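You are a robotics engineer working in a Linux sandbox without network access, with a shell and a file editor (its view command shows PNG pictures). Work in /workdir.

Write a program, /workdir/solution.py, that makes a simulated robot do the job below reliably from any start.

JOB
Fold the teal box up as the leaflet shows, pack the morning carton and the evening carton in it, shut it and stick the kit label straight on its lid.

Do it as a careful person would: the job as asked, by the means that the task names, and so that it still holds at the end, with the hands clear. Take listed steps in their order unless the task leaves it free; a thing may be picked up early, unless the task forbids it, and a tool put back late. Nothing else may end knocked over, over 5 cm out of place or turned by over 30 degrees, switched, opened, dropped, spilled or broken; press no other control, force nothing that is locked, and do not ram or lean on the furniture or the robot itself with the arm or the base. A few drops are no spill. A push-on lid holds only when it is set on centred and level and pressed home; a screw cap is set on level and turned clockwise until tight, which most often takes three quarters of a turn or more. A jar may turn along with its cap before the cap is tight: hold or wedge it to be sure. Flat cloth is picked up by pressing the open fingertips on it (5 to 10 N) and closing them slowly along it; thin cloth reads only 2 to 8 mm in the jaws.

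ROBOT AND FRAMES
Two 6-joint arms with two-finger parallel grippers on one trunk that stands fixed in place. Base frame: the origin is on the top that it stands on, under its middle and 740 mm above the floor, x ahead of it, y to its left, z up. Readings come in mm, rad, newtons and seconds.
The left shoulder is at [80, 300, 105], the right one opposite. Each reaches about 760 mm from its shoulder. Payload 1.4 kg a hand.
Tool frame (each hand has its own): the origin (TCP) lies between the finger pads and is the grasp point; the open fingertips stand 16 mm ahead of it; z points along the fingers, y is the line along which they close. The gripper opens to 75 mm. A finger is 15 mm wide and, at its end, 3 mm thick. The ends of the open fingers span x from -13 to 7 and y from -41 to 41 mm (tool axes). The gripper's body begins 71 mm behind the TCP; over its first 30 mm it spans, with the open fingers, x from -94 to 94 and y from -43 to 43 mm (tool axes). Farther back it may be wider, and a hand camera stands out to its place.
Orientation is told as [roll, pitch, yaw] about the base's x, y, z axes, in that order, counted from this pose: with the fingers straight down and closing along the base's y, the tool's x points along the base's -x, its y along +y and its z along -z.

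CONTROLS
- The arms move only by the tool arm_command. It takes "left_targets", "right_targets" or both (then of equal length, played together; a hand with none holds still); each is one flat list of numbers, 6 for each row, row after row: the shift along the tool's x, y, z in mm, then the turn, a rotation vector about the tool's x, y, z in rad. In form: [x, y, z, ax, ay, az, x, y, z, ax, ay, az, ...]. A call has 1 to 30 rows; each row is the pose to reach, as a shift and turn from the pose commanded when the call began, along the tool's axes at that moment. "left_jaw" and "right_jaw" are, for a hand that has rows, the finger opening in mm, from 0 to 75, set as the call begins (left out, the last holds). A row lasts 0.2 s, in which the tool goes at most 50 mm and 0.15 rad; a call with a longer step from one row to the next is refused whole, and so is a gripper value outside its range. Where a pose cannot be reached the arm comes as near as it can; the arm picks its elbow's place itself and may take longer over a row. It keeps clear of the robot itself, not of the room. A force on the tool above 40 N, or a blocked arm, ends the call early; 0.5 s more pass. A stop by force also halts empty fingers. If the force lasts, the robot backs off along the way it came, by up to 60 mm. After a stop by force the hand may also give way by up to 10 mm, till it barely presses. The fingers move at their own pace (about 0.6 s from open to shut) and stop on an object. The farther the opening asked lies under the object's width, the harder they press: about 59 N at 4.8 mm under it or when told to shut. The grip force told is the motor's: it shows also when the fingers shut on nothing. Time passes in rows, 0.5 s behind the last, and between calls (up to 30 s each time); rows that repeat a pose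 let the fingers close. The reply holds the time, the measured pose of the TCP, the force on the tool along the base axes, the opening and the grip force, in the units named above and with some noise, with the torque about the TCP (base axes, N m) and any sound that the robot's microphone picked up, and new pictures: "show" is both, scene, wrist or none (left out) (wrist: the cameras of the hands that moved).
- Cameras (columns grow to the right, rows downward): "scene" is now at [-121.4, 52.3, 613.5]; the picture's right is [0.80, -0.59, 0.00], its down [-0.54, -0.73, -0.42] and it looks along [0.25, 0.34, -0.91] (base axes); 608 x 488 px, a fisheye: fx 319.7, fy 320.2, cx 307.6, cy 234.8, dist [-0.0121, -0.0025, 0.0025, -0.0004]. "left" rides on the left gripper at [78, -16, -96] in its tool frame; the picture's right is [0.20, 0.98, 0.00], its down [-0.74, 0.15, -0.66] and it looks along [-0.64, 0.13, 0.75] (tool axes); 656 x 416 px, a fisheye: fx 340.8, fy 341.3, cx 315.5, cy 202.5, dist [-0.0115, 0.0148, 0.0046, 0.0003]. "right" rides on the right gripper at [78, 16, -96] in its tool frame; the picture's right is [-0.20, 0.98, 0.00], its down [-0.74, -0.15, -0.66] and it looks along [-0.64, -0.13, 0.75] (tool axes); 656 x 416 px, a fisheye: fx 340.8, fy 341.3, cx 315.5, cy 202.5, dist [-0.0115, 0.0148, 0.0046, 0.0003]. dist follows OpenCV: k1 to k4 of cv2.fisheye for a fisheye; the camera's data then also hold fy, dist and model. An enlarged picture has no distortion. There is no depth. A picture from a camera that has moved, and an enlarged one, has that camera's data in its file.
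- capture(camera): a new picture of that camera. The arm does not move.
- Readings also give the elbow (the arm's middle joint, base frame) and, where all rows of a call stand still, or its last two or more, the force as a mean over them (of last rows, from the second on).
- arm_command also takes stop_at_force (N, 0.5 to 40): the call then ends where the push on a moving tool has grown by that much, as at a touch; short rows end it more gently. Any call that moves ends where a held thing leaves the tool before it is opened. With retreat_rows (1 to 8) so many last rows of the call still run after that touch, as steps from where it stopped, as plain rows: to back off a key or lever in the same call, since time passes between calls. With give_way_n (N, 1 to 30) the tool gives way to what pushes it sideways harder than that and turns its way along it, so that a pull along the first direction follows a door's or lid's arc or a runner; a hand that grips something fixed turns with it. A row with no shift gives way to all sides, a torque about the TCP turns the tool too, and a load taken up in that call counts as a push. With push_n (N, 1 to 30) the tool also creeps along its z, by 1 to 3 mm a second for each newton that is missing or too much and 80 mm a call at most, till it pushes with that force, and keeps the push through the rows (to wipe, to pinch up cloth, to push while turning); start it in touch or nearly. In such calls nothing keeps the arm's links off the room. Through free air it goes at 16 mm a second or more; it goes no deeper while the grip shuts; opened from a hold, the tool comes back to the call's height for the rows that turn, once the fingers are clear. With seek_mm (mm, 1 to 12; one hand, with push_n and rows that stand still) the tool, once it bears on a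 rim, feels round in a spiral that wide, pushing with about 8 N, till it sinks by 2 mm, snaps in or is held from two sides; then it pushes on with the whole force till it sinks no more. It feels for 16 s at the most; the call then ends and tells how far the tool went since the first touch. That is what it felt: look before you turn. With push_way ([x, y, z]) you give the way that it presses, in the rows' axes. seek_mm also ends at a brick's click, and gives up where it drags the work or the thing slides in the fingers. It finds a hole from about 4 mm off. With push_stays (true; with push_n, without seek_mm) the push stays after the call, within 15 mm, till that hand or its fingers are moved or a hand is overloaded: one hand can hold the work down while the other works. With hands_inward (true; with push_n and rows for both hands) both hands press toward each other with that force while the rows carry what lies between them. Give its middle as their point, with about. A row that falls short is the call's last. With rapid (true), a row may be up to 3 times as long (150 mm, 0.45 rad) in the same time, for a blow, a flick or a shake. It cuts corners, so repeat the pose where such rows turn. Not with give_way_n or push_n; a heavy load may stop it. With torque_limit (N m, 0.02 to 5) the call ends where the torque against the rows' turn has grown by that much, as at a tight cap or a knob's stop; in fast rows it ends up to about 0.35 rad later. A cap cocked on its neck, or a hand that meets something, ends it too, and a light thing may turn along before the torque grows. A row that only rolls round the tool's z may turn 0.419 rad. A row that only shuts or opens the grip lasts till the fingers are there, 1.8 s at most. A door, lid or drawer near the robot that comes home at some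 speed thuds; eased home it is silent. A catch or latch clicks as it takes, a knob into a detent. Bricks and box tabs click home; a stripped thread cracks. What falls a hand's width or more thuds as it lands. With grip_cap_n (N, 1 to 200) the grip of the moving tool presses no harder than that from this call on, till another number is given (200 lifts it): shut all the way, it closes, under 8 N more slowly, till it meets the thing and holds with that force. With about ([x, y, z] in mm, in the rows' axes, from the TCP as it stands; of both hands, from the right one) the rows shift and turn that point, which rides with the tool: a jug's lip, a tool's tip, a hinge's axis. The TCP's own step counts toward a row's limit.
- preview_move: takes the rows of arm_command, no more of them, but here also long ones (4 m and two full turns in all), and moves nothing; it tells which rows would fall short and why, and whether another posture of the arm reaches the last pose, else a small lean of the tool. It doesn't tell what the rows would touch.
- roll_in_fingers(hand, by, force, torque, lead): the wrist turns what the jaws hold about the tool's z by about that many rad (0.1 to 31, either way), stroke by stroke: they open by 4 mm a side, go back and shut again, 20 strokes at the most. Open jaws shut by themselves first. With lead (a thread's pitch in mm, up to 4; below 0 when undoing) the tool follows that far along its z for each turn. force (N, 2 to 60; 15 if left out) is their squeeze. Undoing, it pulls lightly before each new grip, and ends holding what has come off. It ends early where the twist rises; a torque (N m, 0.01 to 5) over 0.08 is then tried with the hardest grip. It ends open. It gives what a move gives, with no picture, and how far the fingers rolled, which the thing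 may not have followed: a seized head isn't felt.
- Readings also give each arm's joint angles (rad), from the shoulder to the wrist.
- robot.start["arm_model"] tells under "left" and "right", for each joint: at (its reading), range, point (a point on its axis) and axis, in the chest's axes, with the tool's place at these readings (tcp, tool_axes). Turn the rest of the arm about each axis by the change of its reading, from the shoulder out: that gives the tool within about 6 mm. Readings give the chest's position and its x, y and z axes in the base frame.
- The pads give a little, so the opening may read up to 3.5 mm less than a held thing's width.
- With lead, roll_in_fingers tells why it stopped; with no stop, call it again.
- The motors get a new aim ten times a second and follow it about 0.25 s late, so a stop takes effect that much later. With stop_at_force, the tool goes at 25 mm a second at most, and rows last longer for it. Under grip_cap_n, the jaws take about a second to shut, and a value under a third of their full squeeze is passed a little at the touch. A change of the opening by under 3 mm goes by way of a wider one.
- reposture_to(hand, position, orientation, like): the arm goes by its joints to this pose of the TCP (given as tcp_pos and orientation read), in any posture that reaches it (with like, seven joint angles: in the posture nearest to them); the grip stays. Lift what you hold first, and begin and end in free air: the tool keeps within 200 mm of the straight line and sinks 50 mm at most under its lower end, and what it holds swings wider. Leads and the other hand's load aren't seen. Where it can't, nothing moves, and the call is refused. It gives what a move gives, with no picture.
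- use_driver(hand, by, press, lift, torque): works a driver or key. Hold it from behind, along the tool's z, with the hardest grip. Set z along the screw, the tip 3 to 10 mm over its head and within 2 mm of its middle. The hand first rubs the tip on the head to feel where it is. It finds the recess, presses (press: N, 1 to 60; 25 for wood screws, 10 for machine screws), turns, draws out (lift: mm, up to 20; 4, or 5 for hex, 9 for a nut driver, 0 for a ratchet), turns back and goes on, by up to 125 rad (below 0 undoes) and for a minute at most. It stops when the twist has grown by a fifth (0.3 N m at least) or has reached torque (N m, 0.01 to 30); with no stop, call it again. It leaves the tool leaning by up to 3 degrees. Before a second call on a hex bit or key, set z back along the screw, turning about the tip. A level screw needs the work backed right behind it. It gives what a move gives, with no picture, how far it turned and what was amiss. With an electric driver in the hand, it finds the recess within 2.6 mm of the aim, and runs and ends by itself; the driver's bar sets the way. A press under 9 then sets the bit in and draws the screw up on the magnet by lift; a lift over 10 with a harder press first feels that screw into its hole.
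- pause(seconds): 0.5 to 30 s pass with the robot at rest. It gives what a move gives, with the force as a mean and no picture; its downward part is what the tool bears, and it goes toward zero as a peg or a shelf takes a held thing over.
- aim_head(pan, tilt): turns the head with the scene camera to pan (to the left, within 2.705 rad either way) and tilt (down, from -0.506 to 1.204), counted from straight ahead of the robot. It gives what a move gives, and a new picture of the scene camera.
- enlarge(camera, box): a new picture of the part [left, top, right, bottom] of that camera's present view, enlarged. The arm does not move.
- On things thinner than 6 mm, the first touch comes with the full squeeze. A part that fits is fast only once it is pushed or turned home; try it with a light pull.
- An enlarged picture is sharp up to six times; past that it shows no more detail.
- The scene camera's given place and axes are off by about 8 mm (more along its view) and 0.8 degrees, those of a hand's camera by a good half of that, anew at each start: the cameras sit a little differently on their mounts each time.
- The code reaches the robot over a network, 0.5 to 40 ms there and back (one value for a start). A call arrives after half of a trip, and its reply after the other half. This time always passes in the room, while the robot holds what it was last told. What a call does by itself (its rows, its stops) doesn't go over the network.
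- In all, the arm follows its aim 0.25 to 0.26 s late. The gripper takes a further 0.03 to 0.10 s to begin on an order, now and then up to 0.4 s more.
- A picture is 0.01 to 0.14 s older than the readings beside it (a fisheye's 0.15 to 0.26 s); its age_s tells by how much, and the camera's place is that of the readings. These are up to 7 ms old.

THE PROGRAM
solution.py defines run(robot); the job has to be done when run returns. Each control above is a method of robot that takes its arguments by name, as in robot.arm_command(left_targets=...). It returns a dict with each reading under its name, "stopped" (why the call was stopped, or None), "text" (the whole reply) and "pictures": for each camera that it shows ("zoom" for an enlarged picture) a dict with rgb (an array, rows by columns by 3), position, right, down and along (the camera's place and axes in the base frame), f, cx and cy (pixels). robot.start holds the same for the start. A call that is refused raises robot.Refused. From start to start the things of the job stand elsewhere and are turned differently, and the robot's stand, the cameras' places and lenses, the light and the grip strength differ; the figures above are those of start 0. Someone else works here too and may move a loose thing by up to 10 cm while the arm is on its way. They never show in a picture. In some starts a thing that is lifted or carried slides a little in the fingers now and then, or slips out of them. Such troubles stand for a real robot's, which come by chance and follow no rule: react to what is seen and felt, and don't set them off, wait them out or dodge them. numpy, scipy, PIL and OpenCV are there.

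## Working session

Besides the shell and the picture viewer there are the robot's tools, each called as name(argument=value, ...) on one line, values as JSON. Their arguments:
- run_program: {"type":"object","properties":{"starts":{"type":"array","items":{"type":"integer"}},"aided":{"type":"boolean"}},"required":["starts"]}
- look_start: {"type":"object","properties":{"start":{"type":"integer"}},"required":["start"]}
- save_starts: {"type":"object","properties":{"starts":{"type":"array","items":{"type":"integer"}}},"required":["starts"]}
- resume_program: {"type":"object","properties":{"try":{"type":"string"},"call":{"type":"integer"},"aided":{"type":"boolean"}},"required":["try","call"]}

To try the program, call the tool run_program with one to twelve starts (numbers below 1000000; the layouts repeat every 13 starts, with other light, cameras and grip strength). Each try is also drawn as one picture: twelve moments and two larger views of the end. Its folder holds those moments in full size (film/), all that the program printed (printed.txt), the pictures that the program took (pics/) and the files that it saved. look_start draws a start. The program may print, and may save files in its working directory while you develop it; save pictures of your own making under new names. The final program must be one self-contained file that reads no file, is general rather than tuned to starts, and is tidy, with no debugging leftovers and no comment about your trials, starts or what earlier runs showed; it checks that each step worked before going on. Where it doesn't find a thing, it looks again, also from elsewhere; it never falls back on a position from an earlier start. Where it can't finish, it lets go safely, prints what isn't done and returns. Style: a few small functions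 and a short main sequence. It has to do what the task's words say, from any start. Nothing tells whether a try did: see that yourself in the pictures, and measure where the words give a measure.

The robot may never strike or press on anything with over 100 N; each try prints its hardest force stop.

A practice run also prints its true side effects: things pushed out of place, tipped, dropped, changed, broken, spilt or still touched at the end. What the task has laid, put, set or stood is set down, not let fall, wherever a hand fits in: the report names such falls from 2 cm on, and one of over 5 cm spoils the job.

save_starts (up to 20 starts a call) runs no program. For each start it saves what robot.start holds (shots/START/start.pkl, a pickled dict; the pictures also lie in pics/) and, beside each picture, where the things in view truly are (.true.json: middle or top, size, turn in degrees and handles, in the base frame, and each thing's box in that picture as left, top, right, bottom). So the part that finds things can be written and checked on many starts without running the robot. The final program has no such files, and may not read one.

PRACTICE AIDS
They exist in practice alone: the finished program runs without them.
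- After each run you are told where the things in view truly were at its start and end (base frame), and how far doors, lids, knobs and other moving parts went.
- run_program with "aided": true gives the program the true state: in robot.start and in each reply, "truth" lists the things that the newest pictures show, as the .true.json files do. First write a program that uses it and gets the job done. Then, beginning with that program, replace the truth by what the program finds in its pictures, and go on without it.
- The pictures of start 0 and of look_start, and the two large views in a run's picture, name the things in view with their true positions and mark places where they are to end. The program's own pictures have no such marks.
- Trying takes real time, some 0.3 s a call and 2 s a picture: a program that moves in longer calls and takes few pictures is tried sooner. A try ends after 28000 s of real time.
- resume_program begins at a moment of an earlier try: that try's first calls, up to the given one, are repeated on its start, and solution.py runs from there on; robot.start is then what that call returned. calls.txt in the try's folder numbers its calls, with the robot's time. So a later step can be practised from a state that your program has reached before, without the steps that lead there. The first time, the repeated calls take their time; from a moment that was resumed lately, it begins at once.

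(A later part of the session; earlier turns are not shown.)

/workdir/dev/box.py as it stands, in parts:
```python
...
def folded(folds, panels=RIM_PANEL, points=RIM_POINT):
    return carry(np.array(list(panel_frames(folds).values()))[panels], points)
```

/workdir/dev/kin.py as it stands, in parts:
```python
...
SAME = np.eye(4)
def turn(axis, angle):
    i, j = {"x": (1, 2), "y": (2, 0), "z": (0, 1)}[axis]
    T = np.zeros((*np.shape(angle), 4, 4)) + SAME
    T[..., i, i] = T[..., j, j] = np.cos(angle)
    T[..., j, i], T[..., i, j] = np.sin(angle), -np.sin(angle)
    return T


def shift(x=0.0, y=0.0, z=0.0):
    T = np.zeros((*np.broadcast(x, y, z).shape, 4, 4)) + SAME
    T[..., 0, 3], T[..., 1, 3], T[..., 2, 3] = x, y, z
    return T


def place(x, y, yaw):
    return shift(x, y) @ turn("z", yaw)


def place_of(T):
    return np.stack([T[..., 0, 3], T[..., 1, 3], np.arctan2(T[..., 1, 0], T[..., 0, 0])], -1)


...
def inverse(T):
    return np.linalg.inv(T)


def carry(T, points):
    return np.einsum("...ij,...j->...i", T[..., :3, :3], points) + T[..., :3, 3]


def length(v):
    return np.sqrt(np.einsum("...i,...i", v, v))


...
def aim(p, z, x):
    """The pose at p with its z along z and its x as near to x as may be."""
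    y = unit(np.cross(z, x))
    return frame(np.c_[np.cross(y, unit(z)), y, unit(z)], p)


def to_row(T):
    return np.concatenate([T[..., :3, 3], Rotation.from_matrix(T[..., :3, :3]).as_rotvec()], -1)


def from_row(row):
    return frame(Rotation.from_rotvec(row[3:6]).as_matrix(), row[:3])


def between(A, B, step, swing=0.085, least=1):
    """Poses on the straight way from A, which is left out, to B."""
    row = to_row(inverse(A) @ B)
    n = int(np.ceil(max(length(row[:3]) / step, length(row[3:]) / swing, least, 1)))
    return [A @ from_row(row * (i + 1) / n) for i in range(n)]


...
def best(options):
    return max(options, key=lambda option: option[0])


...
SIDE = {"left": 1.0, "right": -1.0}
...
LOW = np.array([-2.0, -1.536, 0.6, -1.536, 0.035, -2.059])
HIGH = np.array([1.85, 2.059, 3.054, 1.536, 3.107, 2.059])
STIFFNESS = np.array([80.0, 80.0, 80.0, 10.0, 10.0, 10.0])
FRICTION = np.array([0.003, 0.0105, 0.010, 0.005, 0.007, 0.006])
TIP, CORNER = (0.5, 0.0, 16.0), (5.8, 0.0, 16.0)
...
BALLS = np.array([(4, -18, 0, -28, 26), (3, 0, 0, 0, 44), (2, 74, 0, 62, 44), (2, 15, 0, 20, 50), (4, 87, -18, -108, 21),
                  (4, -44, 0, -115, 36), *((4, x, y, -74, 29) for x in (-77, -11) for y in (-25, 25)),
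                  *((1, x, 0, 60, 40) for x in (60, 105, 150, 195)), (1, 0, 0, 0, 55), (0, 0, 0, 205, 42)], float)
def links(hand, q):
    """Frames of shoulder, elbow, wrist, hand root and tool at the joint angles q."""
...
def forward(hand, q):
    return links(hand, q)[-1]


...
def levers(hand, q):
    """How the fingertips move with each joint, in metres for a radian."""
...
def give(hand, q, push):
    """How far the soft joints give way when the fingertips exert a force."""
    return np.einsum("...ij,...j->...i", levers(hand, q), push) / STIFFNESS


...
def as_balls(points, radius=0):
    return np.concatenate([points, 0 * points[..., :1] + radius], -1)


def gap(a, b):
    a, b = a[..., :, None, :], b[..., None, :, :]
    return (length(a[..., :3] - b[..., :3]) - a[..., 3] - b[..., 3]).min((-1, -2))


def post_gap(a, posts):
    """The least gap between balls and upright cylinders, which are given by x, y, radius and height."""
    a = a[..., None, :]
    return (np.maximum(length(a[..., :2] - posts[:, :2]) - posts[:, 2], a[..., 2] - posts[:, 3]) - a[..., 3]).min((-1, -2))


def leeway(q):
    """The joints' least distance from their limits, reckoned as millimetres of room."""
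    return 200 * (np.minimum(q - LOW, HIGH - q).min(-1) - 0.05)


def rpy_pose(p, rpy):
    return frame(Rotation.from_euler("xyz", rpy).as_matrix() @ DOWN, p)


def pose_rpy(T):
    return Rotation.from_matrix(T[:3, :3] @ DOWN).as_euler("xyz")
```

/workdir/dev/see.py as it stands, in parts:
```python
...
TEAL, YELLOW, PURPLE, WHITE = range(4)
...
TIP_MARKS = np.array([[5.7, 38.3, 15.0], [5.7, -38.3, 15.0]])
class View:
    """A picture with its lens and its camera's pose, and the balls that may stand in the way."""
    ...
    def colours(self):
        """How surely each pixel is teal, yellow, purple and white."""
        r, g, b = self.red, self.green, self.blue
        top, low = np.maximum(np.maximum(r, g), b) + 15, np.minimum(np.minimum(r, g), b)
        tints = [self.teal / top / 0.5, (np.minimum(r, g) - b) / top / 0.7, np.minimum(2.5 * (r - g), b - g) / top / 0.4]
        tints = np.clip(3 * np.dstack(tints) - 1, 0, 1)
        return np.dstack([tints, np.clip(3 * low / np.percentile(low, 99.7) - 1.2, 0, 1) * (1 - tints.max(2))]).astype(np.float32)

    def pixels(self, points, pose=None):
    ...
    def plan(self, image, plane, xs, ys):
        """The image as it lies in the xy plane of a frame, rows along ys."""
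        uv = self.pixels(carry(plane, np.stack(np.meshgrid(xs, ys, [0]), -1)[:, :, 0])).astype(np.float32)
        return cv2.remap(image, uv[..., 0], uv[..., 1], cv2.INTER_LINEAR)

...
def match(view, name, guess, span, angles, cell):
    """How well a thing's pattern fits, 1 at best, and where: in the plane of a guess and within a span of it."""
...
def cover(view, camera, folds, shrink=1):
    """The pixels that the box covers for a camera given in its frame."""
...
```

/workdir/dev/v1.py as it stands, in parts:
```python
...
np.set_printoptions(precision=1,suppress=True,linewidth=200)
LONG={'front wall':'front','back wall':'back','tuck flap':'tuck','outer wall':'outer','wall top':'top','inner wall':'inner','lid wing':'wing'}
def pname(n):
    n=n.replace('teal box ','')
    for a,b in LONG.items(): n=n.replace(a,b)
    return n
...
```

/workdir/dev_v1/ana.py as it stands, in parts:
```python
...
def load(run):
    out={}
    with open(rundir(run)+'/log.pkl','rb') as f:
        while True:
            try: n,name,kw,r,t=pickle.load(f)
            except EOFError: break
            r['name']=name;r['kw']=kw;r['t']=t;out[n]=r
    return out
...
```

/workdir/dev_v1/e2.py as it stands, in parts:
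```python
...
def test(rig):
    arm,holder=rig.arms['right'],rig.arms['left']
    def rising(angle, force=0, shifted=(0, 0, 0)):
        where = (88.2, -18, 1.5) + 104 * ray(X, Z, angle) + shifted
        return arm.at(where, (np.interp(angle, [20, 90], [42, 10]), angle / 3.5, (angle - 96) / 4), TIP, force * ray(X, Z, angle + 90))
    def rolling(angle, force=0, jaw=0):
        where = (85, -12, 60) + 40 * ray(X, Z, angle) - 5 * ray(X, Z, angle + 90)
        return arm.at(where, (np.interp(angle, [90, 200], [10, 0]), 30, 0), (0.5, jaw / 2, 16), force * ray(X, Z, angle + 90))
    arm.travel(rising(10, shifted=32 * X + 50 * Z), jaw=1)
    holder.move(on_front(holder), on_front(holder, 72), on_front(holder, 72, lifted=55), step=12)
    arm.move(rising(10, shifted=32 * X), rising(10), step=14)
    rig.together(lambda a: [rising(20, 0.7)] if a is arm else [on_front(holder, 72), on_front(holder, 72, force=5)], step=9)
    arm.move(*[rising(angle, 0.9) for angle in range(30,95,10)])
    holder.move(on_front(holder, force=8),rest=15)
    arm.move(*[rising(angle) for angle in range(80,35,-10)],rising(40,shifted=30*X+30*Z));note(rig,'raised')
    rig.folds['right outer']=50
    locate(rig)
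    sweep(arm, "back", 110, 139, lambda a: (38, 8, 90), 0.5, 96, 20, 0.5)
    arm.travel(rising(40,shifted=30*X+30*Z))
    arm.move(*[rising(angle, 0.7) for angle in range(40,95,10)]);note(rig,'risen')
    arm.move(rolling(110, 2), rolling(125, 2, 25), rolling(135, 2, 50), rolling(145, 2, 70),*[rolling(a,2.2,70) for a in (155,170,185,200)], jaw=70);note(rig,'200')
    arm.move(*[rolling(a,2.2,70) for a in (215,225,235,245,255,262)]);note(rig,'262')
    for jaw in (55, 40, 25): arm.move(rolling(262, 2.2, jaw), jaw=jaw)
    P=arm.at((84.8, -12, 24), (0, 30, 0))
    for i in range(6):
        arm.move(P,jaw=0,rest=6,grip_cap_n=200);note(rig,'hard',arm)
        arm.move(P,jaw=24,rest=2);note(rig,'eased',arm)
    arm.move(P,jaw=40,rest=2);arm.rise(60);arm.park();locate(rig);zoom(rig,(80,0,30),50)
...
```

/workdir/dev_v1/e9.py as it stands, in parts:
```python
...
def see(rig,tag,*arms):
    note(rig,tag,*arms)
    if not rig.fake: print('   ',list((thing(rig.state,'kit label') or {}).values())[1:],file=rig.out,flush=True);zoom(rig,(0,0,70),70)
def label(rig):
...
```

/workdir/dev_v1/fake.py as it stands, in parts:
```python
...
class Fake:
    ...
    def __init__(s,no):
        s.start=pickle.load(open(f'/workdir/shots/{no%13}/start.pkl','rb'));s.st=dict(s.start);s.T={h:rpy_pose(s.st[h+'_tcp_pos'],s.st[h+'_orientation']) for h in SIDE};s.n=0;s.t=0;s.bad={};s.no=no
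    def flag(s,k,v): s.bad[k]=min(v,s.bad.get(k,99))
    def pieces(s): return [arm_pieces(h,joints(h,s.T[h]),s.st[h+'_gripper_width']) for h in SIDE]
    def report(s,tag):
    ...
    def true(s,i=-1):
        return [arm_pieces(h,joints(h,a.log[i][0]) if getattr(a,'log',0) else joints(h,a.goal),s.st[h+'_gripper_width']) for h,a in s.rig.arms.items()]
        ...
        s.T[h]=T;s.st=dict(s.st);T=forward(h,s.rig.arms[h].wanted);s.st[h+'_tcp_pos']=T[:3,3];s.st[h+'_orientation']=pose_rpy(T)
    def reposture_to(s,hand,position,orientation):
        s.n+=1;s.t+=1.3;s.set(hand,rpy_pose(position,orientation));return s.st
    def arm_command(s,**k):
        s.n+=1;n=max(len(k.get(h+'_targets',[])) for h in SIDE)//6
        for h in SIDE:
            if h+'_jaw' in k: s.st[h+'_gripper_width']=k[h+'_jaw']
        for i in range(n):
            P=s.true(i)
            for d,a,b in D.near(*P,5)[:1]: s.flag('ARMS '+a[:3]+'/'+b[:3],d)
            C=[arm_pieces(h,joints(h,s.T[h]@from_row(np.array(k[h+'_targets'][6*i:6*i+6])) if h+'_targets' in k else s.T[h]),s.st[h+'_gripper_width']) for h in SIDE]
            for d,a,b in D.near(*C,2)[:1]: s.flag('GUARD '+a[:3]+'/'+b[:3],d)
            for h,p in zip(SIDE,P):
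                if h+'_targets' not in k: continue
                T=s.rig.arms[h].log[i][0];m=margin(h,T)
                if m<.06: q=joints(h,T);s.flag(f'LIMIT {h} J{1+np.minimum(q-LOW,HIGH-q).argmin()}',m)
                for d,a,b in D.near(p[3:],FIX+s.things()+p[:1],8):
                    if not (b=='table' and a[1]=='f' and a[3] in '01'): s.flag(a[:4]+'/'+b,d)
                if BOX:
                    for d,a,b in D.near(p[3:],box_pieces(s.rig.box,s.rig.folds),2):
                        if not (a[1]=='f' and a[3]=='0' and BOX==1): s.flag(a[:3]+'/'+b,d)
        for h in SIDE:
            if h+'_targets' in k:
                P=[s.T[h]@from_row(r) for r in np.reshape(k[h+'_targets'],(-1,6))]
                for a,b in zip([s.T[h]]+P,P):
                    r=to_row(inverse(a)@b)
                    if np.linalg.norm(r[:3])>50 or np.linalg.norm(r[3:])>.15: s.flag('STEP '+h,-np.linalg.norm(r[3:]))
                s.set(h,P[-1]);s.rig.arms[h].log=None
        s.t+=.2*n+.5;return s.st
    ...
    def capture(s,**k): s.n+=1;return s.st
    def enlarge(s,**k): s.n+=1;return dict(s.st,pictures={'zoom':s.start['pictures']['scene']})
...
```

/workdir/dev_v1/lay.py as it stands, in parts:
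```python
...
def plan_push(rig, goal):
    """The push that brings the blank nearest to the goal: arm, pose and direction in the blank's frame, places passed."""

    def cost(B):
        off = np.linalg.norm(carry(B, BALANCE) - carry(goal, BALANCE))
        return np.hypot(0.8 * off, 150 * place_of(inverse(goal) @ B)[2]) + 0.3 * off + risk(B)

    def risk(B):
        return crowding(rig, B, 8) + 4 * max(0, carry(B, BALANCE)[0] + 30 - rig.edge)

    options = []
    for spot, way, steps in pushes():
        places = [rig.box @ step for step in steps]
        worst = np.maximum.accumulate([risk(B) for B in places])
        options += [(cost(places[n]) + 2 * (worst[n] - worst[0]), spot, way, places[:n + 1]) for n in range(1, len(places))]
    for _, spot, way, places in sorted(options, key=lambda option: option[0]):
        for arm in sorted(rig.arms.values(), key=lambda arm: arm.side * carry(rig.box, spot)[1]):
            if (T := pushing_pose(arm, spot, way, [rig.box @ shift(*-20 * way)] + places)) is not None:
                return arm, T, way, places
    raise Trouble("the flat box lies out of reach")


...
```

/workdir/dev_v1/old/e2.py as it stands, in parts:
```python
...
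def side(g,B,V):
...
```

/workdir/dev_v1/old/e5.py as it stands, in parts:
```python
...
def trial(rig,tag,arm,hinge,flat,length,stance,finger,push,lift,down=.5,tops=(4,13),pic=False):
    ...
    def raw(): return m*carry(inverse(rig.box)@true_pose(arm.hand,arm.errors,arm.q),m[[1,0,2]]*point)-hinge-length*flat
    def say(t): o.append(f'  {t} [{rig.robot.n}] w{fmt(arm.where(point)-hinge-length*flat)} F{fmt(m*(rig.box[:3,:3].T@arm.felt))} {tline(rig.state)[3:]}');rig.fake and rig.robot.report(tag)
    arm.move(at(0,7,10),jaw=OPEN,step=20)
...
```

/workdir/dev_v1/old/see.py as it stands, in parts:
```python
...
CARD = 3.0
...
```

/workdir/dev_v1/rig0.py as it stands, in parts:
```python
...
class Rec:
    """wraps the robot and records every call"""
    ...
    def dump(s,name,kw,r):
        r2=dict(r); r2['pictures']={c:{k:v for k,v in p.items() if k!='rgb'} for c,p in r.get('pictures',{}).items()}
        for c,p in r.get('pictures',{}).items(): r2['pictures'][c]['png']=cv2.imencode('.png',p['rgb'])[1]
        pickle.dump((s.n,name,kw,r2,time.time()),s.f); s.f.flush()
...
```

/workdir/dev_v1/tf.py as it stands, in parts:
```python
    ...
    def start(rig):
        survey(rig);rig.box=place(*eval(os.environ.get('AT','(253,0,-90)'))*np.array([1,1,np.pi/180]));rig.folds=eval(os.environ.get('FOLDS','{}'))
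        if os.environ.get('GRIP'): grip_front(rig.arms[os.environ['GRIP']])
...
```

View /workdir/pics/m.png

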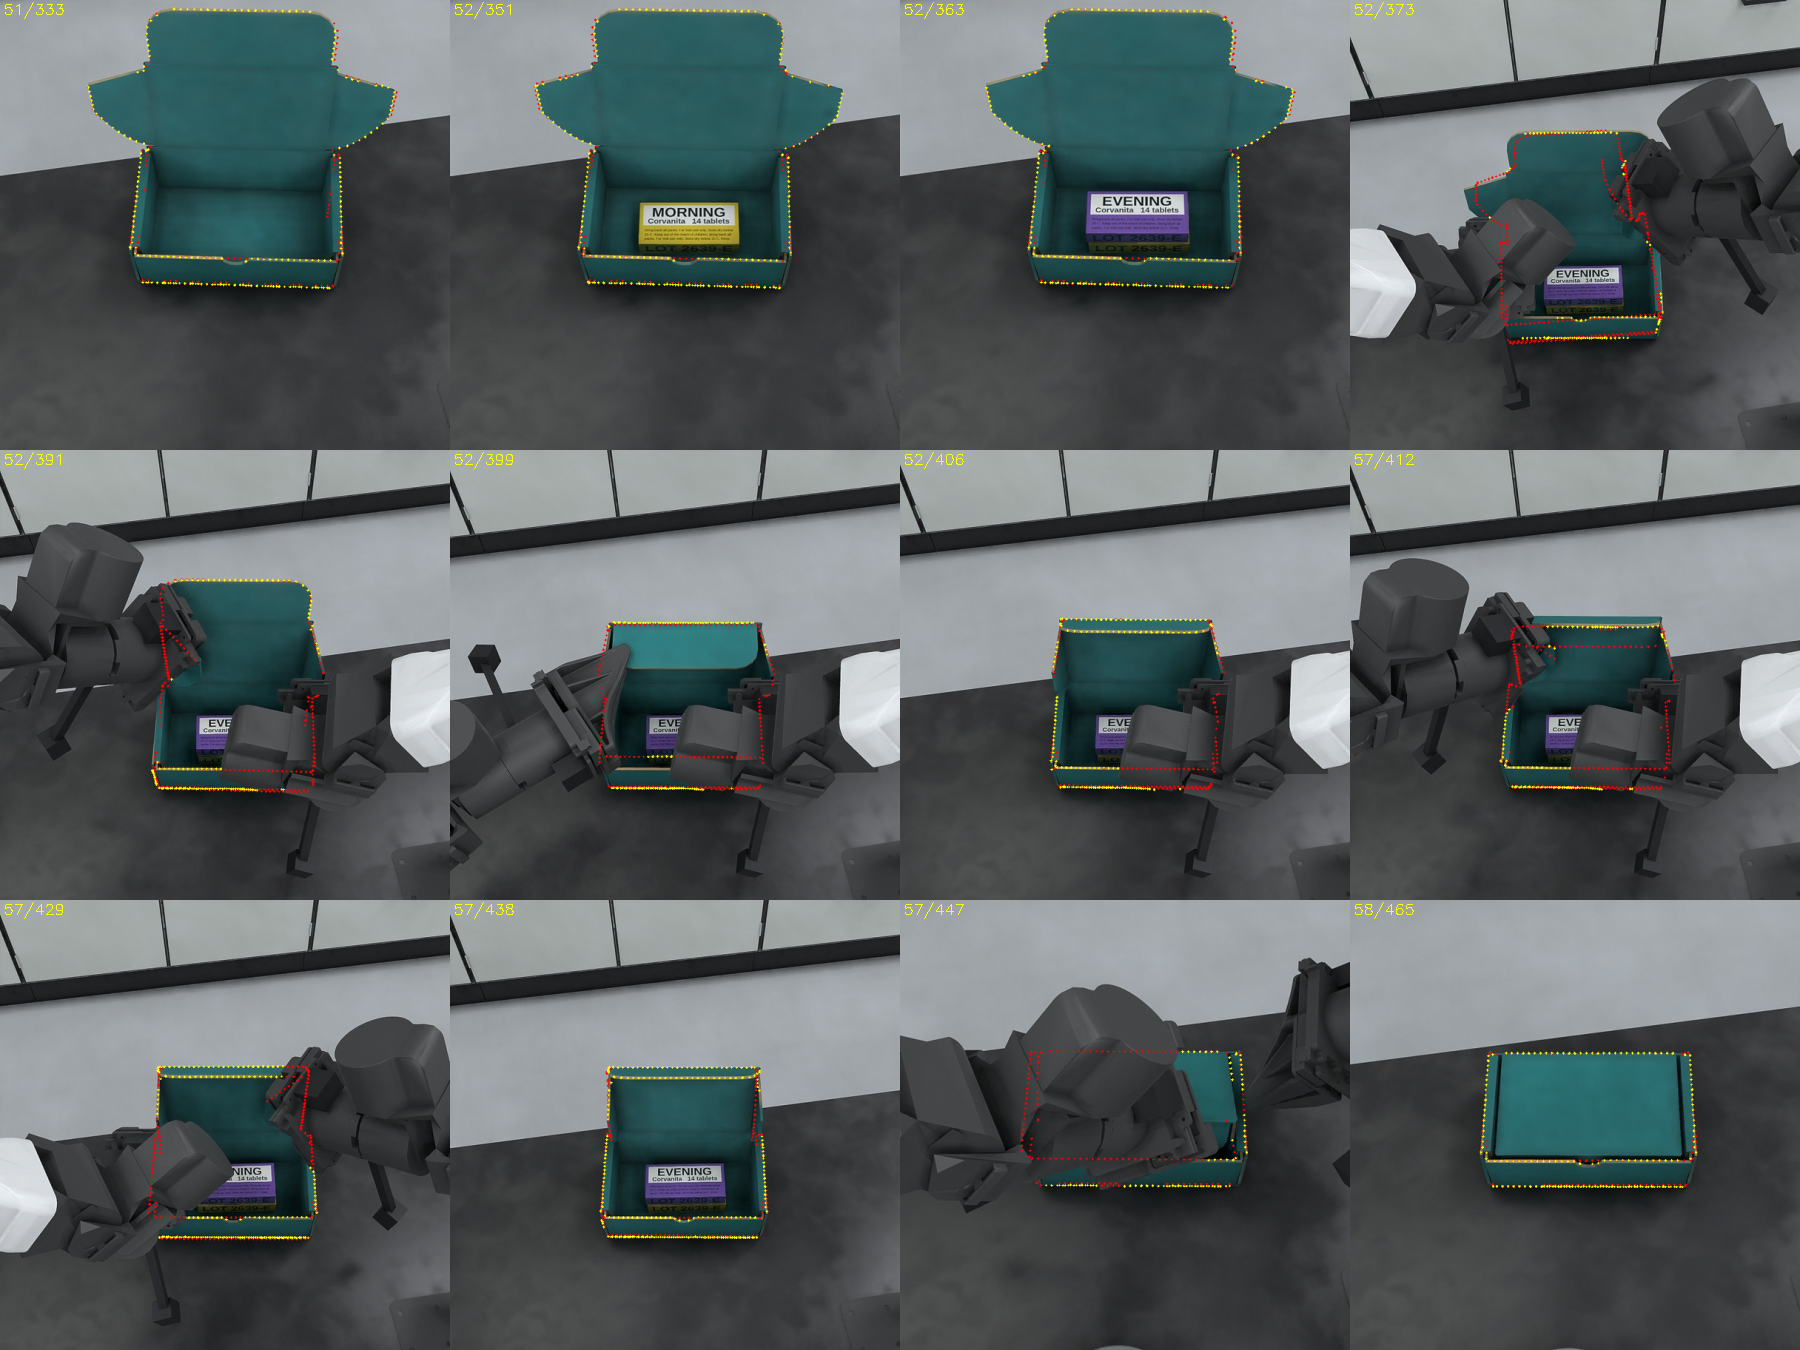

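```bash
cd /workdir/dev; cat > cal.py <<'E'
from see import *

# ---- The arms' errors: joint zeros, flex of joints 2 to 5, pose of the arm's foot, pose of the camera on its mount ----

ERROR_MEAN = np.array([0] * 6 + [0.0015, 0.001, 0.01, 0.02] + [0] * 12, float)
ERROR_SPREAD = np.array([0.025] * 6 + [0.001, 0.001, 0.005, 0.008] + [3, 3, 3, 0.02, 0.02, 1e-6] + [4, 4, 7] + [0.006] * 3)


def mount(hand):
    s = SIDE[hand]
    return aim([78.3, -16.3 * s, -96.8], [-0.642, 0.134 * s, 0.755], [0.204 * s, 0.979, 0])


def gravity_torques(hand, q):
    """The rough load of the arm's own weight on each joint, in N m."""
    frames, masses, torques = links(hand, q), (1.5, 1.0, 0.47, 0.4, 0.7), np.zeros(np.shape(q))
    centres = [carry(F, c) for F, c in zip(frames, ([0, 0, 132], [122, 0, 54], [55, 0, 0], [5, 0, 0], [-40, 0, -90]))]
    for i, F in enumerate(frames[:4]):
        lever = sum(mass * (centre - F[..., :3, 3]) for mass, centre in zip(masses[i:], centres[i:]))
        axis = F[..., 1] if i < 3 else SIDE[hand] * F[..., 2]
        torques[..., i + 1] = 9.81e-3 * (lever[..., 0] * axis[..., 1] - lever[..., 1] * axis[..., 0])
    return torques


def foot_error(hand, errors):
    foot = shift(60, 300 * SIDE[hand], 64)
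    return foot @ from_row(errors[10:16]) @ inverse(foot)


def joint_errors(hand, errors, q, exerted=0):
    return errors[:6] + np.r_[0, errors[6:10], 0] * (gravity_torques(hand, q) - exerted)


def true_pose(hand, errors, q, exerted=0):
    return foot_error(hand, errors) @ forward(hand, q + joint_errors(hand, errors, q, exerted))


def true_joints(hand, errors, T):
    """The joint readings with which the tool truly is at T."""
    bent = joints(hand, inverse(foot_error(hand, errors)) @ T)
    return bent - joint_errors(hand, errors, bent - errors[:6])


def fit_errors(sights, tips, blank):
    """Errors of both arms and the blank's place that explain what the hands saw, and what is left unexplained.

    For each hand, sights lists (joints, camera pose in the blank's frame, weights) and tips is (view, fingertip pixels).
    """
    n, stacks = len(ERROR_MEAN), {hand: [np.array(column) for column in zip(*sights[hand])] for hand in SIDE}

    def unpack(v):
        errors = {hand: ERROR_MEAN + ERROR_SPREAD * v[i * n:(i + 1) * n] for i, hand in enumerate(SIDE)}
        return errors, blank @ place(*v[2 * n:] * [30, 30, 0.1])

    def misses(v):
        (errors, B), parts = unpack(v), [v]
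        for hand, (q, seen, weights) in stacks.items():
            camera, (view, pixels) = mount(hand) @ from_row(errors[hand][16:]), tips[hand]
            off = to_row(inverse(B @ seen) @ true_pose(hand, errors[hand], q) @ camera)
            parts += [(weights @ off[..., None]).ravel() / 0.3, (view.pixels(TIP_MARKS, camera) - pixels).ravel() / 0.7]
        return np.concatenate(parts)

    fit = least_squares(misses, np.zeros(2 * n + 3), method="lm", ftol=1e-3)
    fit = least_squares(misses, fit.x, loss="cauchy", f_scale=4, ftol=1e-3)
    return *unpack(fit.x), 1.5 * np.median(np.abs(fit.fun[len(fit.x):]))
E
cat > rig.py <<'E'
from cal import *
import re  # top

# ---- Moving the arms ----

OPEN = 75.0
PARKED = np.array([-0.3, -0.3, 1.75, 1.1, 1.57, 0.0])
UPRIGHT = aim([0, 0, 0], -Z, -Y)
# Upright cylinders round the robot's fixed parts and the table: x, y, radius and height.
BODY = np.array([(60, 300, 78, 180), (60, -300, 78, 180), (0, 0, 35, 900), (0, 0, 55, 50)], float)
TABLE = (0, 0, 2000, 0)


class Trouble(Exception):
    pass


class Arm:
    """One arm, led through stations: true poses, each with the force that the fingertips are to exert there."""

    def __init__(self, rig, hand):
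        self.rig, self.hand, self.errors = rig, hand, ERROR_MEAN
        self.side, self.mirror = -SIDE[hand], np.array([-SIDE[hand], 1, 1])
        self.jaw, self.grip, self.load, self.trail = OPEN, None, 0, []
        self.hear(rig.state)
        self.restart(self.read, lost=True)

    def restart(self, sent, lost):
        self.sent, self.wanted, self.drag, self.lost = sent, joints(self.hand, sent), np.zeros(6), lost
        self.goal, self.push = true_pose(self.hand, self.errors, self.wanted), np.zeros(3)

    def hear(self, state):
        self.read = rpy_pose(state[self.hand + "_tcp_pos"], state[self.hand + "_orientation"])
        self.q, self.width = joints(self.hand, self.read), state[self.hand + "_gripper_width"]

    @property
    def other(self):
        return self.rig.arms["left" if self.hand == "right" else "right"]

    @property
    def strain(self):
        return joints(self.hand, self.sent) - FRICTION * self.drag - self.q

    @property
    def pose(self):
        return true_pose(self.hand, self.errors, self.q, STIFFNESS * self.strain)

    @property
    def felt(self):
        """The force that the fingertips exert, told by how far the soft joints give way."""
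        return np.linalg.lstsq(levers(self.hand, self.q) / (STIFFNESS * FRICTION)[:, None], self.strain / FRICTION, rcond=None)[0]

    def at(self, where, stance, point=TIP, push=(0, 0, 0), box=None):
        """A station for a point of the hand, in the box's frame, mirrored so that x points to this hand's own side.

        The stance gives in degrees the hand's lean outward, its lean to the front and its spin from the front outward.
        """
        (out, front, spin), box = np.radians(stance), self.rig.box if box is None else box
        T = shift(*self.mirror * where) @ turn("y", self.side * out) @ turn("x", front) @ turn("z", self.side * spin)
        return box @ T @ UPRIGHT @ shift(*-self.mirror[[1, 0, 2]] * point), box[:3, :3] @ (self.mirror * push)

    def where(self, point=TIP, pose=None):
        T = inverse(self.rig.box) @ (self.pose if pose is None else pose)
        return self.mirror * carry(T, self.mirror[[1, 0, 2]] * point)

    def lag(self, station):
        """How far the fingers have given way sideways from a station, in the axes that stations are given in."""
        behind = (inverse(self.pose) @ station[0])[:2, 3]
        return self.mirror * (self.rig.box[:3, :3].T @ self.pose[:3, :2] @ behind)

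    def joints(self, T):
        return true_joints(self.hand, self.errors, T)

    def balls(self, q):
        """The balls that cover this arm with its fingertips and its load."""
        tips = [(4, -3, s * max(self.jaw, self.width) / 2, 3, 14) for s in (1, -1)]
        return balls(self.hand, q, tips + [(4, 0, 0, 5, self.load)])

    def room(self, T):
        """Millimetres by which poses keep clear of the joints' limits, the robot's own body and the things about."""
        return np.minimum(leeway(self.joints(T)), post_gap(balls(self.hand, joints(self.hand, T)), self.rig.posts()))

    def commands(self, path):
        """Joint commands that lead by as much as the joints' friction and the force will hold the arm back."""
        poses, pushes = (np.array(column) for column in zip(*path))
        wanted = np.clip(self.joints(poses), LOW + 0.03, HIGH - 0.03)
        led = wanted + give(self.hand, wanted, pushes)
        for i, q in enumerate(wanted):
            self.drag, self.wanted = np.clip(self.drag + 3 * (q - self.wanted) / FRICTION, -1, 1), q
            led[i] += FRICTION * self.drag
        self.goal, self.push = path[-1]
        return np.vstack([joints(self.hand, self.sent), np.clip(led, LOW + 0.015, HIGH - 0.015)])

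    def strides(self, way):
        """The steps between joint angles, each as a share of the longest that a row may be."""
        poses = forward(self.hand, way)
        return (length(to_row(inverse(poses[:-1]) @ poses[1:]).reshape(-1, 2, 3)) / [48, 0.143]).max(1)

    def way(self, stations, step=25.0):
        path = [(self.goal, self.push)]
        for station in stations:
            (T, push), (last, pushed) = station if isinstance(station, tuple) else (station, np.zeros(3)), path[-1]
            poses = between(last, T, step, least=length(push - pushed) / 2.5)
            path += [(P, pushed + (push - pushed) * (i + 1) / len(poses)) for i, P in enumerate(poses)]
        return path[1:]

    def move(self, *stations, jaw=None, cap=200, step=25.0, rest=0):
        path = self.way(stations, step)
        self.trail += [(inverse(self.rig.box) @ T, self.jaw) for T, _ in [(self.goal, 0)] + path[1:-1:2]]
        self.rig.play({self: path + path[-1:] * rest}, jaw, cap)
        self.rig.check(length(self.felt) < length(self.push) + 11, f"the {self.hand} hand is blocked")

    def pinch(self, cap, thinnest, thickest):
        self.move(self.goal, jaw=0, cap=cap, rest=6)
        self.rig.check(thinnest <= self.width <= thickest, f"the {self.hand} hand's grasp missed")

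    def leave(self, *stations, **options):
        """Moves on to a place in free air, from which there is no need to go back."""
        self.move(*stations, **options)
        self.trail = []

    def rise(self, height, **options):
        self.leave(self.goal, shift(z=height) @ self.goal, **options)

    def will_leave(self, *steps):
        """Lays down the stations and jaw openings by which the hand is to let go."""
        self.trail = [(inverse(self.rig.box) @ station[0], jaw) for station, jaw in steps[::-1]]

    def release(self):
        """Gets clear of the box by the way that was laid down, or else by the way that the hand came."""
        trail, self.grip = self.trail[::-1], None
        for jaw, steps in itertools.groupby(trail, key=lambda step: step[1]):
            poses = [self.rig.box @ T for T, _ in steps]
            del self.trail[-len(poses):]
            self.rig.play({self: self.way([self.goal] * (1 if jaw == self.jaw else 4) + poses, 18)}, None if jaw == self.jaw else jaw)

    def route(self, end):
        """Joint angles by which the arm gets to the end with the most room, straight or by way of two more postures."""
        about, posts, chance = np.vstack([self.other.balls(self.other.q), self.rig.rims()]), self.rig.posts(), self.rig.chance

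        def room(q):
            own = self.balls(q)
            reach = carry(turn("z", SIDE[self.hand] * q[:, 0]), own[:, 1, :3] - [60, 300 * SIDE[self.hand], 0])[:, 0]
            return np.minimum.reduce([gap(own, about), post_gap(own, posts), reach - 90])

        def shortfall(stops):
            way = np.concatenate([np.linspace(a, b, 4 + int(12 * np.abs(b - a).max()))[1:] for a, b in zip(stops, stops[1:])])
            needed = np.minimum((np.abs(way[:, None] - stops[[0, -1]]).max(2) * 40 + ends).min(1), 25)
            return np.linalg.norm(np.maximum(needed - room(way), 0), 4)

        stops = np.linspace(self.wanted, end, 4)
        ends, spare = room(stops[[0, -1]]) - 3, np.array([0.1, 0.1, 0.1, 0.1, 0.5, 0.1])
        least = shortfall(stops)
        for size in np.resize([0.1, 0.2, 0.4], 300):
            if least < 3:
                break
            other, change = stops.copy(), chance.normal(0, 0.6, 6) + chance.uniform(0, 2, 6) * (PARKED - stops[1:3].mean(0))
            other[1:3] = np.clip(stops[1:3] + size * chance.uniform(0, 1, (2, 1)) * change, LOW + spare, HIGH - spare)
            if (short := shortfall(other)) < least:
                stops, least = other, short
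        if least > 8: self.rig.note(f"tight route {least:.0f}", self)  # dev
        self.rig.check(least < 28, f"the {self.hand} arm finds no free way")
        return stops

    def travel(self, station, jaw=None):
        """Lets go of the box and goes through free air to a station, joint by joint."""
        self.release()
        if self.lost:
            T = forward(self.hand, np.clip(joints(self.hand, shift(z=5) @ self.read), LOW + 0.04, HIGH - 0.04))
            self.rig.call("reposture_to", hand=self.hand, position=T[:3, 3].tolist(), orientation=pose_rpy(T).tolist())
            self.restart(T, lost=False)
        self.jaw = self.jaw if jaw is None else jaw
        stops = self.route(np.clip(self.joints(station[0] if isinstance(station, tuple) else station), LOW + 0.03, HIGH - 0.03))
        way = [np.linspace(a, b, int(15 * self.strides(np.linspace(a, b, 13)).max()) + 2)[1:] for a, b in zip(stops, stops[1:])]
        self.rig.play({self: [(T, np.zeros(3)) for T in true_pose(self.hand, self.errors, np.vstack(way))]}, jaw)

    def park(self, posture=PARKED):
        if np.abs(self.wanted - posture).max() > 0.15:
            self.travel(forward(self.hand, posture))

    def look(self):
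        self.rig.call("pause", seconds=0.5)
        view = View(self.rig.robot.capture(camera=self.hand)["pictures"][self.hand])
        view.pose = self.pose @ mount(self.hand) @ from_row(self.errors[16:])
        return view


class Rig:
    """The robot, and what is known of the box and of the things about it."""

    def __init__(self, robot):
        self.robot, self.state, self.chance = robot, robot.start, np.random.default_rng(0)
        self.arms = {hand: Arm(self, hand) for hand in SIDE}
        self.box, self.folds, self.things, self.clicked = SAME, {}, {}, False
        self.scene, self.scene_error, self.table_edge, self.walls = None, SAME, None, []

    def note(self, *args, **kwargs): pass  # dev

    def check(self, good, complaint):
        if not good:
            raise Trouble(complaint)

    def call(self, control, **arguments):
        try:
            self.state = getattr(self.robot, control)(**arguments)
        except self.robot.Refused as refusal:
            raise Trouble(str(refusal)) from refusal
        self.clicked |= "click" in self.state["text"]
        for arm in self.arms.values():
            arm.hear(self.state)
        return self.state

    def obstacles(self):
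        things = [(*T[:2, 3], *((80, 76) if name == "feeder" else (48, 18))) for name, T in self.things.items()]
        return np.array(things + self.walls, float).reshape(-1, 4)

    def posts(self):
        return np.vstack([TABLE, BODY, self.obstacles()])

    def rims(self):
        return as_balls(carry(self.box, folded(self.folds)[::3]))

    def park(self):
        for arm in sorted(self.arms.values(), key=lambda arm: arm.grip is not None):
            arm.park()

    def play(self, paths, jaw=None, cap=200):
        """Plays the arms' paths together; the jaw and the cap on its force are those of the first arm."""
        n, first = max(len(path) for path in paths.values()), next(iter(paths))
        ways = {arm: arm.commands((path + path[-1:] * n)[:n]) for arm, path in paths.items()}
        parts = np.floor(np.max([arm.strides(way) for arm, way in ways.items()], 0)).astype(int) + 1
        marks = np.cumsum(np.repeat(1 / parts, parts))
        order = {} if jaw is None else {first.hand + "_jaw": float(jaw), "grip_cap_n": cap}
        first.jaw = first.jaw if jaw is None else jaw
        for chunk in np.split(marks, range(30, len(marks), 30)):
            for arm, way in ways.items():
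                poses = forward(arm.hand, np.transpose([np.interp(chunk, range(n + 1), column) for column in way.T]))
                order[arm.hand + "_targets"], arm.sent = to_row(inverse(arm.sent) @ poses).ravel().tolist(), poses[-1]
            reply, order = self.call("arm_command", **order), {}
            if reply["stopped"] or "out of reach" in reply["text"]:
                return self.take_up(paths, chunk, reply["stopped"] or "a pose was out of reach")

    def take_up(self, paths, chunk, why):
        """A stop resets both arms' commands. They go on if all it means is that card has left fingers that carry nothing."""
        before = {arm: (arm.goal, arm.push) for arm in self.arms.values()}
        for arm in before:
            arm.restart(arm.read, lost=True)
        stop = re.search(r"row (\d+) \((\w+) hand\).*left the tool", why)
        self.check(stop and not self.arms[stop[2]].load and not self.arms[stop[2]].grip, why)
        done = int(chunk[min(int(stop[1]), len(chunk)) - 1])
        self.play({arm: arm.way(paths.get(arm, [])[done:] or [station]) for arm, station in before.items()})
E
cat > find.py <<'E'
from rig import *
from scipy.ndimage import median_filter  # top

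# ---- Finding things ----

LANES = np.arange(-280, 281, 10.0)
TOPS = {"blank": CARD, "morning": 17, "evening": 17, "label": 75}


def screens(rig):
    """Balls round all of the robot that may stand before the head's camera."""
    more = [(0, 0, 0, z, 42) for z in range(-70, 200, 45)] + [(4, x, -12, -120, 10) for x in range(0, 70, 15)]
    arms = [np.vstack([arm.balls(q), balls(arm.hand, q, more)[len(BALLS):]])
            for arm in rig.arms.values() for q in [joints(arm.hand, arm.pose)]]
    return np.vstack(arms + [(0, 0, 0, 55)] + [(-0.25 * z, 0, z, 25) for z in range(60, 400, 30)]) + [0, 0, 0, 4]


def look_about(rig, pan=0.0):
    rig.scene = View(rig.call("aim_head", pan=pan, tilt=1.1)["pictures"]["scene"], rig.scene_error, screens(rig))
    return rig.scene


def look_at(rig, points, border=15):
    """An enlarged picture of the points from the head's camera."""
    uv, size = rig.scene.pixels(points), np.array(rig.scene.red.shape[::-1])
    half = min(np.ptp(uv, axis=0).max() / 2 + border, size[1] / 2 - 1)
    middle = np.clip((uv.min(0) + uv.max(0)) / 2, half, size - half - 1)
    part = np.r_[middle - half, middle + half].astype(int).tolist()
    return View(rig.robot.enlarge(camera="scene", box=part)["pictures"]["zoom"], rig.scene_error, screens(rig))


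def table_border(view, blank, xs):
    """How far the dark table reaches along xs in each lane, and whether the leaflet with its teal drawings stands there."""
    grey = view.plan(np.minimum(view.red, view.blue), SAME, xs, LANES)
    bright = cv2.erode((grey > 1.55 * np.median(view.plan(view.red, SAME, np.arange(0, 250, 5.0), LANES))).astype(np.uint8), np.ones((7, 2)))
    border = median_filter(np.where(bright.any(1), bright.argmax(1) - 1, len(xs) - 1), 9, mode="nearest")
    apart = 1 - cv2.dilate(cover(view, inverse(blank) @ view.pose, {}), np.ones((15, 15)))
    beyond = np.arange(len(xs)) - border[:, None]
    drawings = view.plan(view.colours[..., TEAL] * apart, SAME, xs, LANES)[(beyond > 0) & (beyond < 40)]
    return xs[border], drawings.sum() > 40


def survey(rig):
    """Finds the flat blank, the cartons and the label, from several sides if need be, and the table's borders."""
    found = {name: (0, SAME) for name in TOPS}
    for pan, lean in ((0.0, None), (0.0, 0), (0.8, 0), (-0.8, 0), (-0.8, 0.4), (0.8, 0.4)):
        for arm in rig.arms.values() if lean is not None else ():
            arm.park(PARKED + [0, lean, -lean, 0, 0, 0])
        view = look_about(rig, pan)
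        for name, top in TOPS.items():
            span, cell = (350, 7) if name == "blank" else (700, 4)
            rough = match(view, name, shift(150, 0, top), span, range(0, 360, 10), cell)[1]
            found[name] = best([found[name], match(view, name, rough, 15, range(-8, 9, 2), cell / 2)])
        rig.note("found " + " ".join(f"{n} {s:.2f} {place_of(T) * [1, 1, 57.3]}" for n, (s, T) in found.items()))  # dev
        if lean is not None and min(score for score, _ in found.values()) > 0.55:
            break
    for name, (score, _) in found.items():
        rig.check(score > 0.35, f"the {name} is nowhere to be seen")
    rig.things = {name: shift(z=-TOPS[name]) @ T for name, (_, T) in found.items()}
    rig.box, rig.things["feeder"] = rig.things.pop("blank"), rig.things.pop("label") @ shift(y=40)
    rig.park()
E
cat > lab.py <<'E'
"""development helpers"""
import pickle, os, re, glob, time, json, numpy as np
from find import *
from rig0 import Rec
np.set_printoptions(precision=1,suppress=True,linewidth=200)
LONG={'front wall':'front','back wall':'back','tuck flap':'tuck','outer wall':'outer','wall top':'top','inner wall':'inner','lid wing':'wing'}
def pname(n):
    n=n.replace('teal box ','')
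    for a,b in LONG.items(): n=n.replace(a,b)
    return n
def short(n): return n if n in ('lid','tuck') else n[0].upper() if ' ' not in n else n[0]+''.join(w[0] for w in n.split()[1:]).upper()
def angles(r): return {pname(t['name']):t['now'] for t in r.get('truth',[]) if 'now' in t and t['name'].startswith('teal')}
def thing(r,name='teal box'): return ([t for t in r.get('truth',[]) if t['name']==name]+[None])[0]
def tplace(t): return place(*t['centre'][:2],np.radians(t['yaw']))
def fl(F): return ' '.join(f'{short(k)}{v:.0f}' for k,v in sorted(F.items()) if abs(v)>1.5 and not(abs(v-89.5)<2.2 and k[-3:] in('ear','ter','ner','top')))
def tline(r):
    b=thing(r)
    return (f"box{[int(v) for v in b['centre']]}{b['yaw']:.0f}/{b['tilt']} ".replace(', ',',') if b else '')+fl(angles(r))
def fmt(v): return '('+' '.join(f'{x:.1f}' for x in v)+')'
NO=lambda:int(re.search(r'start(\d+)',os.getcwd()).group(1))
def truths(no):
    T={t['name']:t for t in json.load(open(f'/workdir/shots/{no%13}/pics/000_scene.true.json'))['things']}
    lab=tplace(T['kit label']) if 'kit label' in T else place(185,-477,-np.pi/2)
    return tplace(T['teal box']),{'feeder':lab@shift(y=40),**{n:tplace(T[n+' carton']) for n in ('morning','evening')}}
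class Lab(Rig):
    fake=False
    def __init__(s,robot):
        super().__init__(robot if s.fake else Rec(robot)); s.out=open('out.txt','w');s.stage=0
        if robot.start['clock']>0.5:
            d=pickle.load(open(min(glob.glob(f'/workdir/dev/saves/{NO()}_*.pkl'),key=lambda f:abs(float(f.split('_')[-1][:-4])-robot.start['clock'])),'rb'));s.robot.n=d.pop('n')
            for h,a in d.pop('arms').items(): s.arms[h].__dict__.update(a);s.arms[h].hear(robot.start)
            s.__dict__.update(d)
    def note(rig,tag,*arms,point=TIP,box=False):
        o=''
        for a in arms:
            I=inverse(rig.box);w=a.where(point)
            o+=f'{a.hand[0]}:{fmt(w)} e{fmt(w-a.where(point,a.goal))} F{fmt(a.mirror*(I[:3,:3]@a.felt))} w{a.width:.1f} '
        if box: o+=f'B{fmt(place_of(rig.box)*[1,1,57.3])} '+fl(rig.folds)+' |'
        print(f'[{rig.robot.n}]',tag,o,tline(rig.state),*rig.robot.__dict__.pop('heard',[]),file=rig.out,flush=True)
    def save(s,name):
        if s.fake: return
        d={k:v for k,v in s.__dict__.items() if k not in ('robot','state','arms','out')};d['n']=s.robot.n
        d['arms']={h:{k:v for k,v in a.__dict__.items() if k!='rig'} for h,a in s.arms.items()}
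        pickle.dump(d,open(f'{s.state["clock"]:.1f}.save','wb'));print(f'=== call {s.robot.n} t={s.state["clock"]} next: {name}',file=s.out,flush=True)
def staged(robot,stages,upto=None):
    rig=robot.rig if hasattr(type(robot),'report') else Lab(robot);names=[n for n,_ in stages];first=names.index(rig.stage) if rig.stage else 0
    for name,f in stages[first:]:
        rig.stage=name;rig.save(name)
        if name==upto: break
        try: f(rig)
        except Exception as e:
            if rig.fake: raise
            import traceback;print('FAILED',repr(e)[:200],[f'{t.name}:{t.lineno}' for t in traceback.extract_tb(e.__traceback__)[1:]],file=rig.out,flush=True);rig.note('then',*rig.arms.values());rig.save('fail');break
    return rig
E
cat > v2.py <<'E'
from lab import *
import pickle
for no in range(13):
    s=pickle.load(open(f'/workdir/shots/{no}/start.pkl','rb'));v=View(s['pictures']['scene']);B,T=truths(no);T['blank']=B;T['label']=T['feeder']@shift(y=-40);o=f'{no}'
    t=time.time()
    for name,top in TOPS.items():
        span, cell = (350, 7) if name == "blank" else (700, 4)
        r = match(v, name, shift(150, 0, top), span, range(0, 360, 10), cell)
        f=match(v, name, r[1], 15, range(-8, 9, 2), cell / 2);o+=f' | {name[:3]} {r[0]:.2f} {f[0]:.2f} {np.round(place_of(inverse(T[name])@f[1])*[1,1,57.3]).astype(int)}'
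    print(o,round(time.time()-t,1))
E
python3 v2.py
```

```text
0 | bla 0.62 0.65 [ 1 10  0] | mor 0.80 0.78 [-14   7  -3] | eve 0.83 0.80 [-12   1   3] | lab 0.80 0.79 [-5  3 -2] 1.4
1 | bla 0.71 0.77 [16  0  1] | mor 0.47 0.44 [-2 13  2] | eve 0.48 0.42 [  10   27 -177] | lab 0.66 0.73 [11  9  0] 1.4
2 | bla 0.70 0.72 [ 3  2 -1] | mor 0.46 0.40 [-650   36   42] | eve 0.85 0.77 [  1  24 179] | lab 0.87 0.85 [ 5 -8 -1] 1.4
3 | bla 0.87 0.76 [10 11  0] | mor 0.81 0.65 [-13  -6  -2] | eve 0.74 0.70 [2 8 1] | lab 0.77 0.79 [28  9  2] 1.4
4 | bla 0.76 0.86 [15 15  1] | mor 0.82 0.80 [-10  13   2] | eve 0.78 0.60 [12  8  7] | lab 0.45 0.46 [-527 -231  112] 1.4
5 | bla 0.72 0.72 [4 5 0] | mor 0.86 0.79 [-5  9  0] | eve 0.71 0.66 [ -6 -12   1] | lab 0.80 0.78 [13 -1  1] 1.3
6 | bla 0.84 0.83 [-8  3 -1] | mor 0.57 0.46 [ 1 -5 -5] | eve 0.79 0.80 [ 1 -7 -1] | lab 0.46 0.46 [-9 -1  1] 1.4
7 | bla 0.70 0.61 [ 1 13  1] | mor 0.79 0.69 [  6 -18   0] | eve 0.84 0.83 [  5 -10   0] | lab 0.47 0.39 [-683   82  -77] 1.3
8 | bla 0.67 0.67 [-7  5  1] | mor 0.46 0.37 [ -3   7 179] | eve 0.50 0.36 [0 7 0] | lab 0.57 0.66 [-9  4 -1] 1.3
9 | bla 0.67 0.63 [18  2  0] | mor 0.50 0.40 [ -7 -33  -3] | eve 0.49 0.48 [ 5 19 -6] | lab 0.65 0.73 [13  6 -1] 1.3
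10 | bla 0.77 0.84 [-15  -3   1] | mor 0.46 0.40 [116 -42  62] | eve 0.91 0.80 [-20  12  -1] | lab 0.50 0.59 [-12   7   3] 1.3
11 | bla 0.84 0.84 [ 9 -3  0] | mor 0.56 0.50 [ 5 -1 -2] | eve 0.76 0.70 [-1  8 -2] | lab 0.56 0.47 [-1169    17     0] 1.3
12 | bla 0.80 0.84 [ 6 -4  0] | mor 0.79 0.71 [-2 -3 -3] | eve 0.88 0.83 [-1  2  1] | lab 0.81 0.76 [  9 -13   0] 1.3
```

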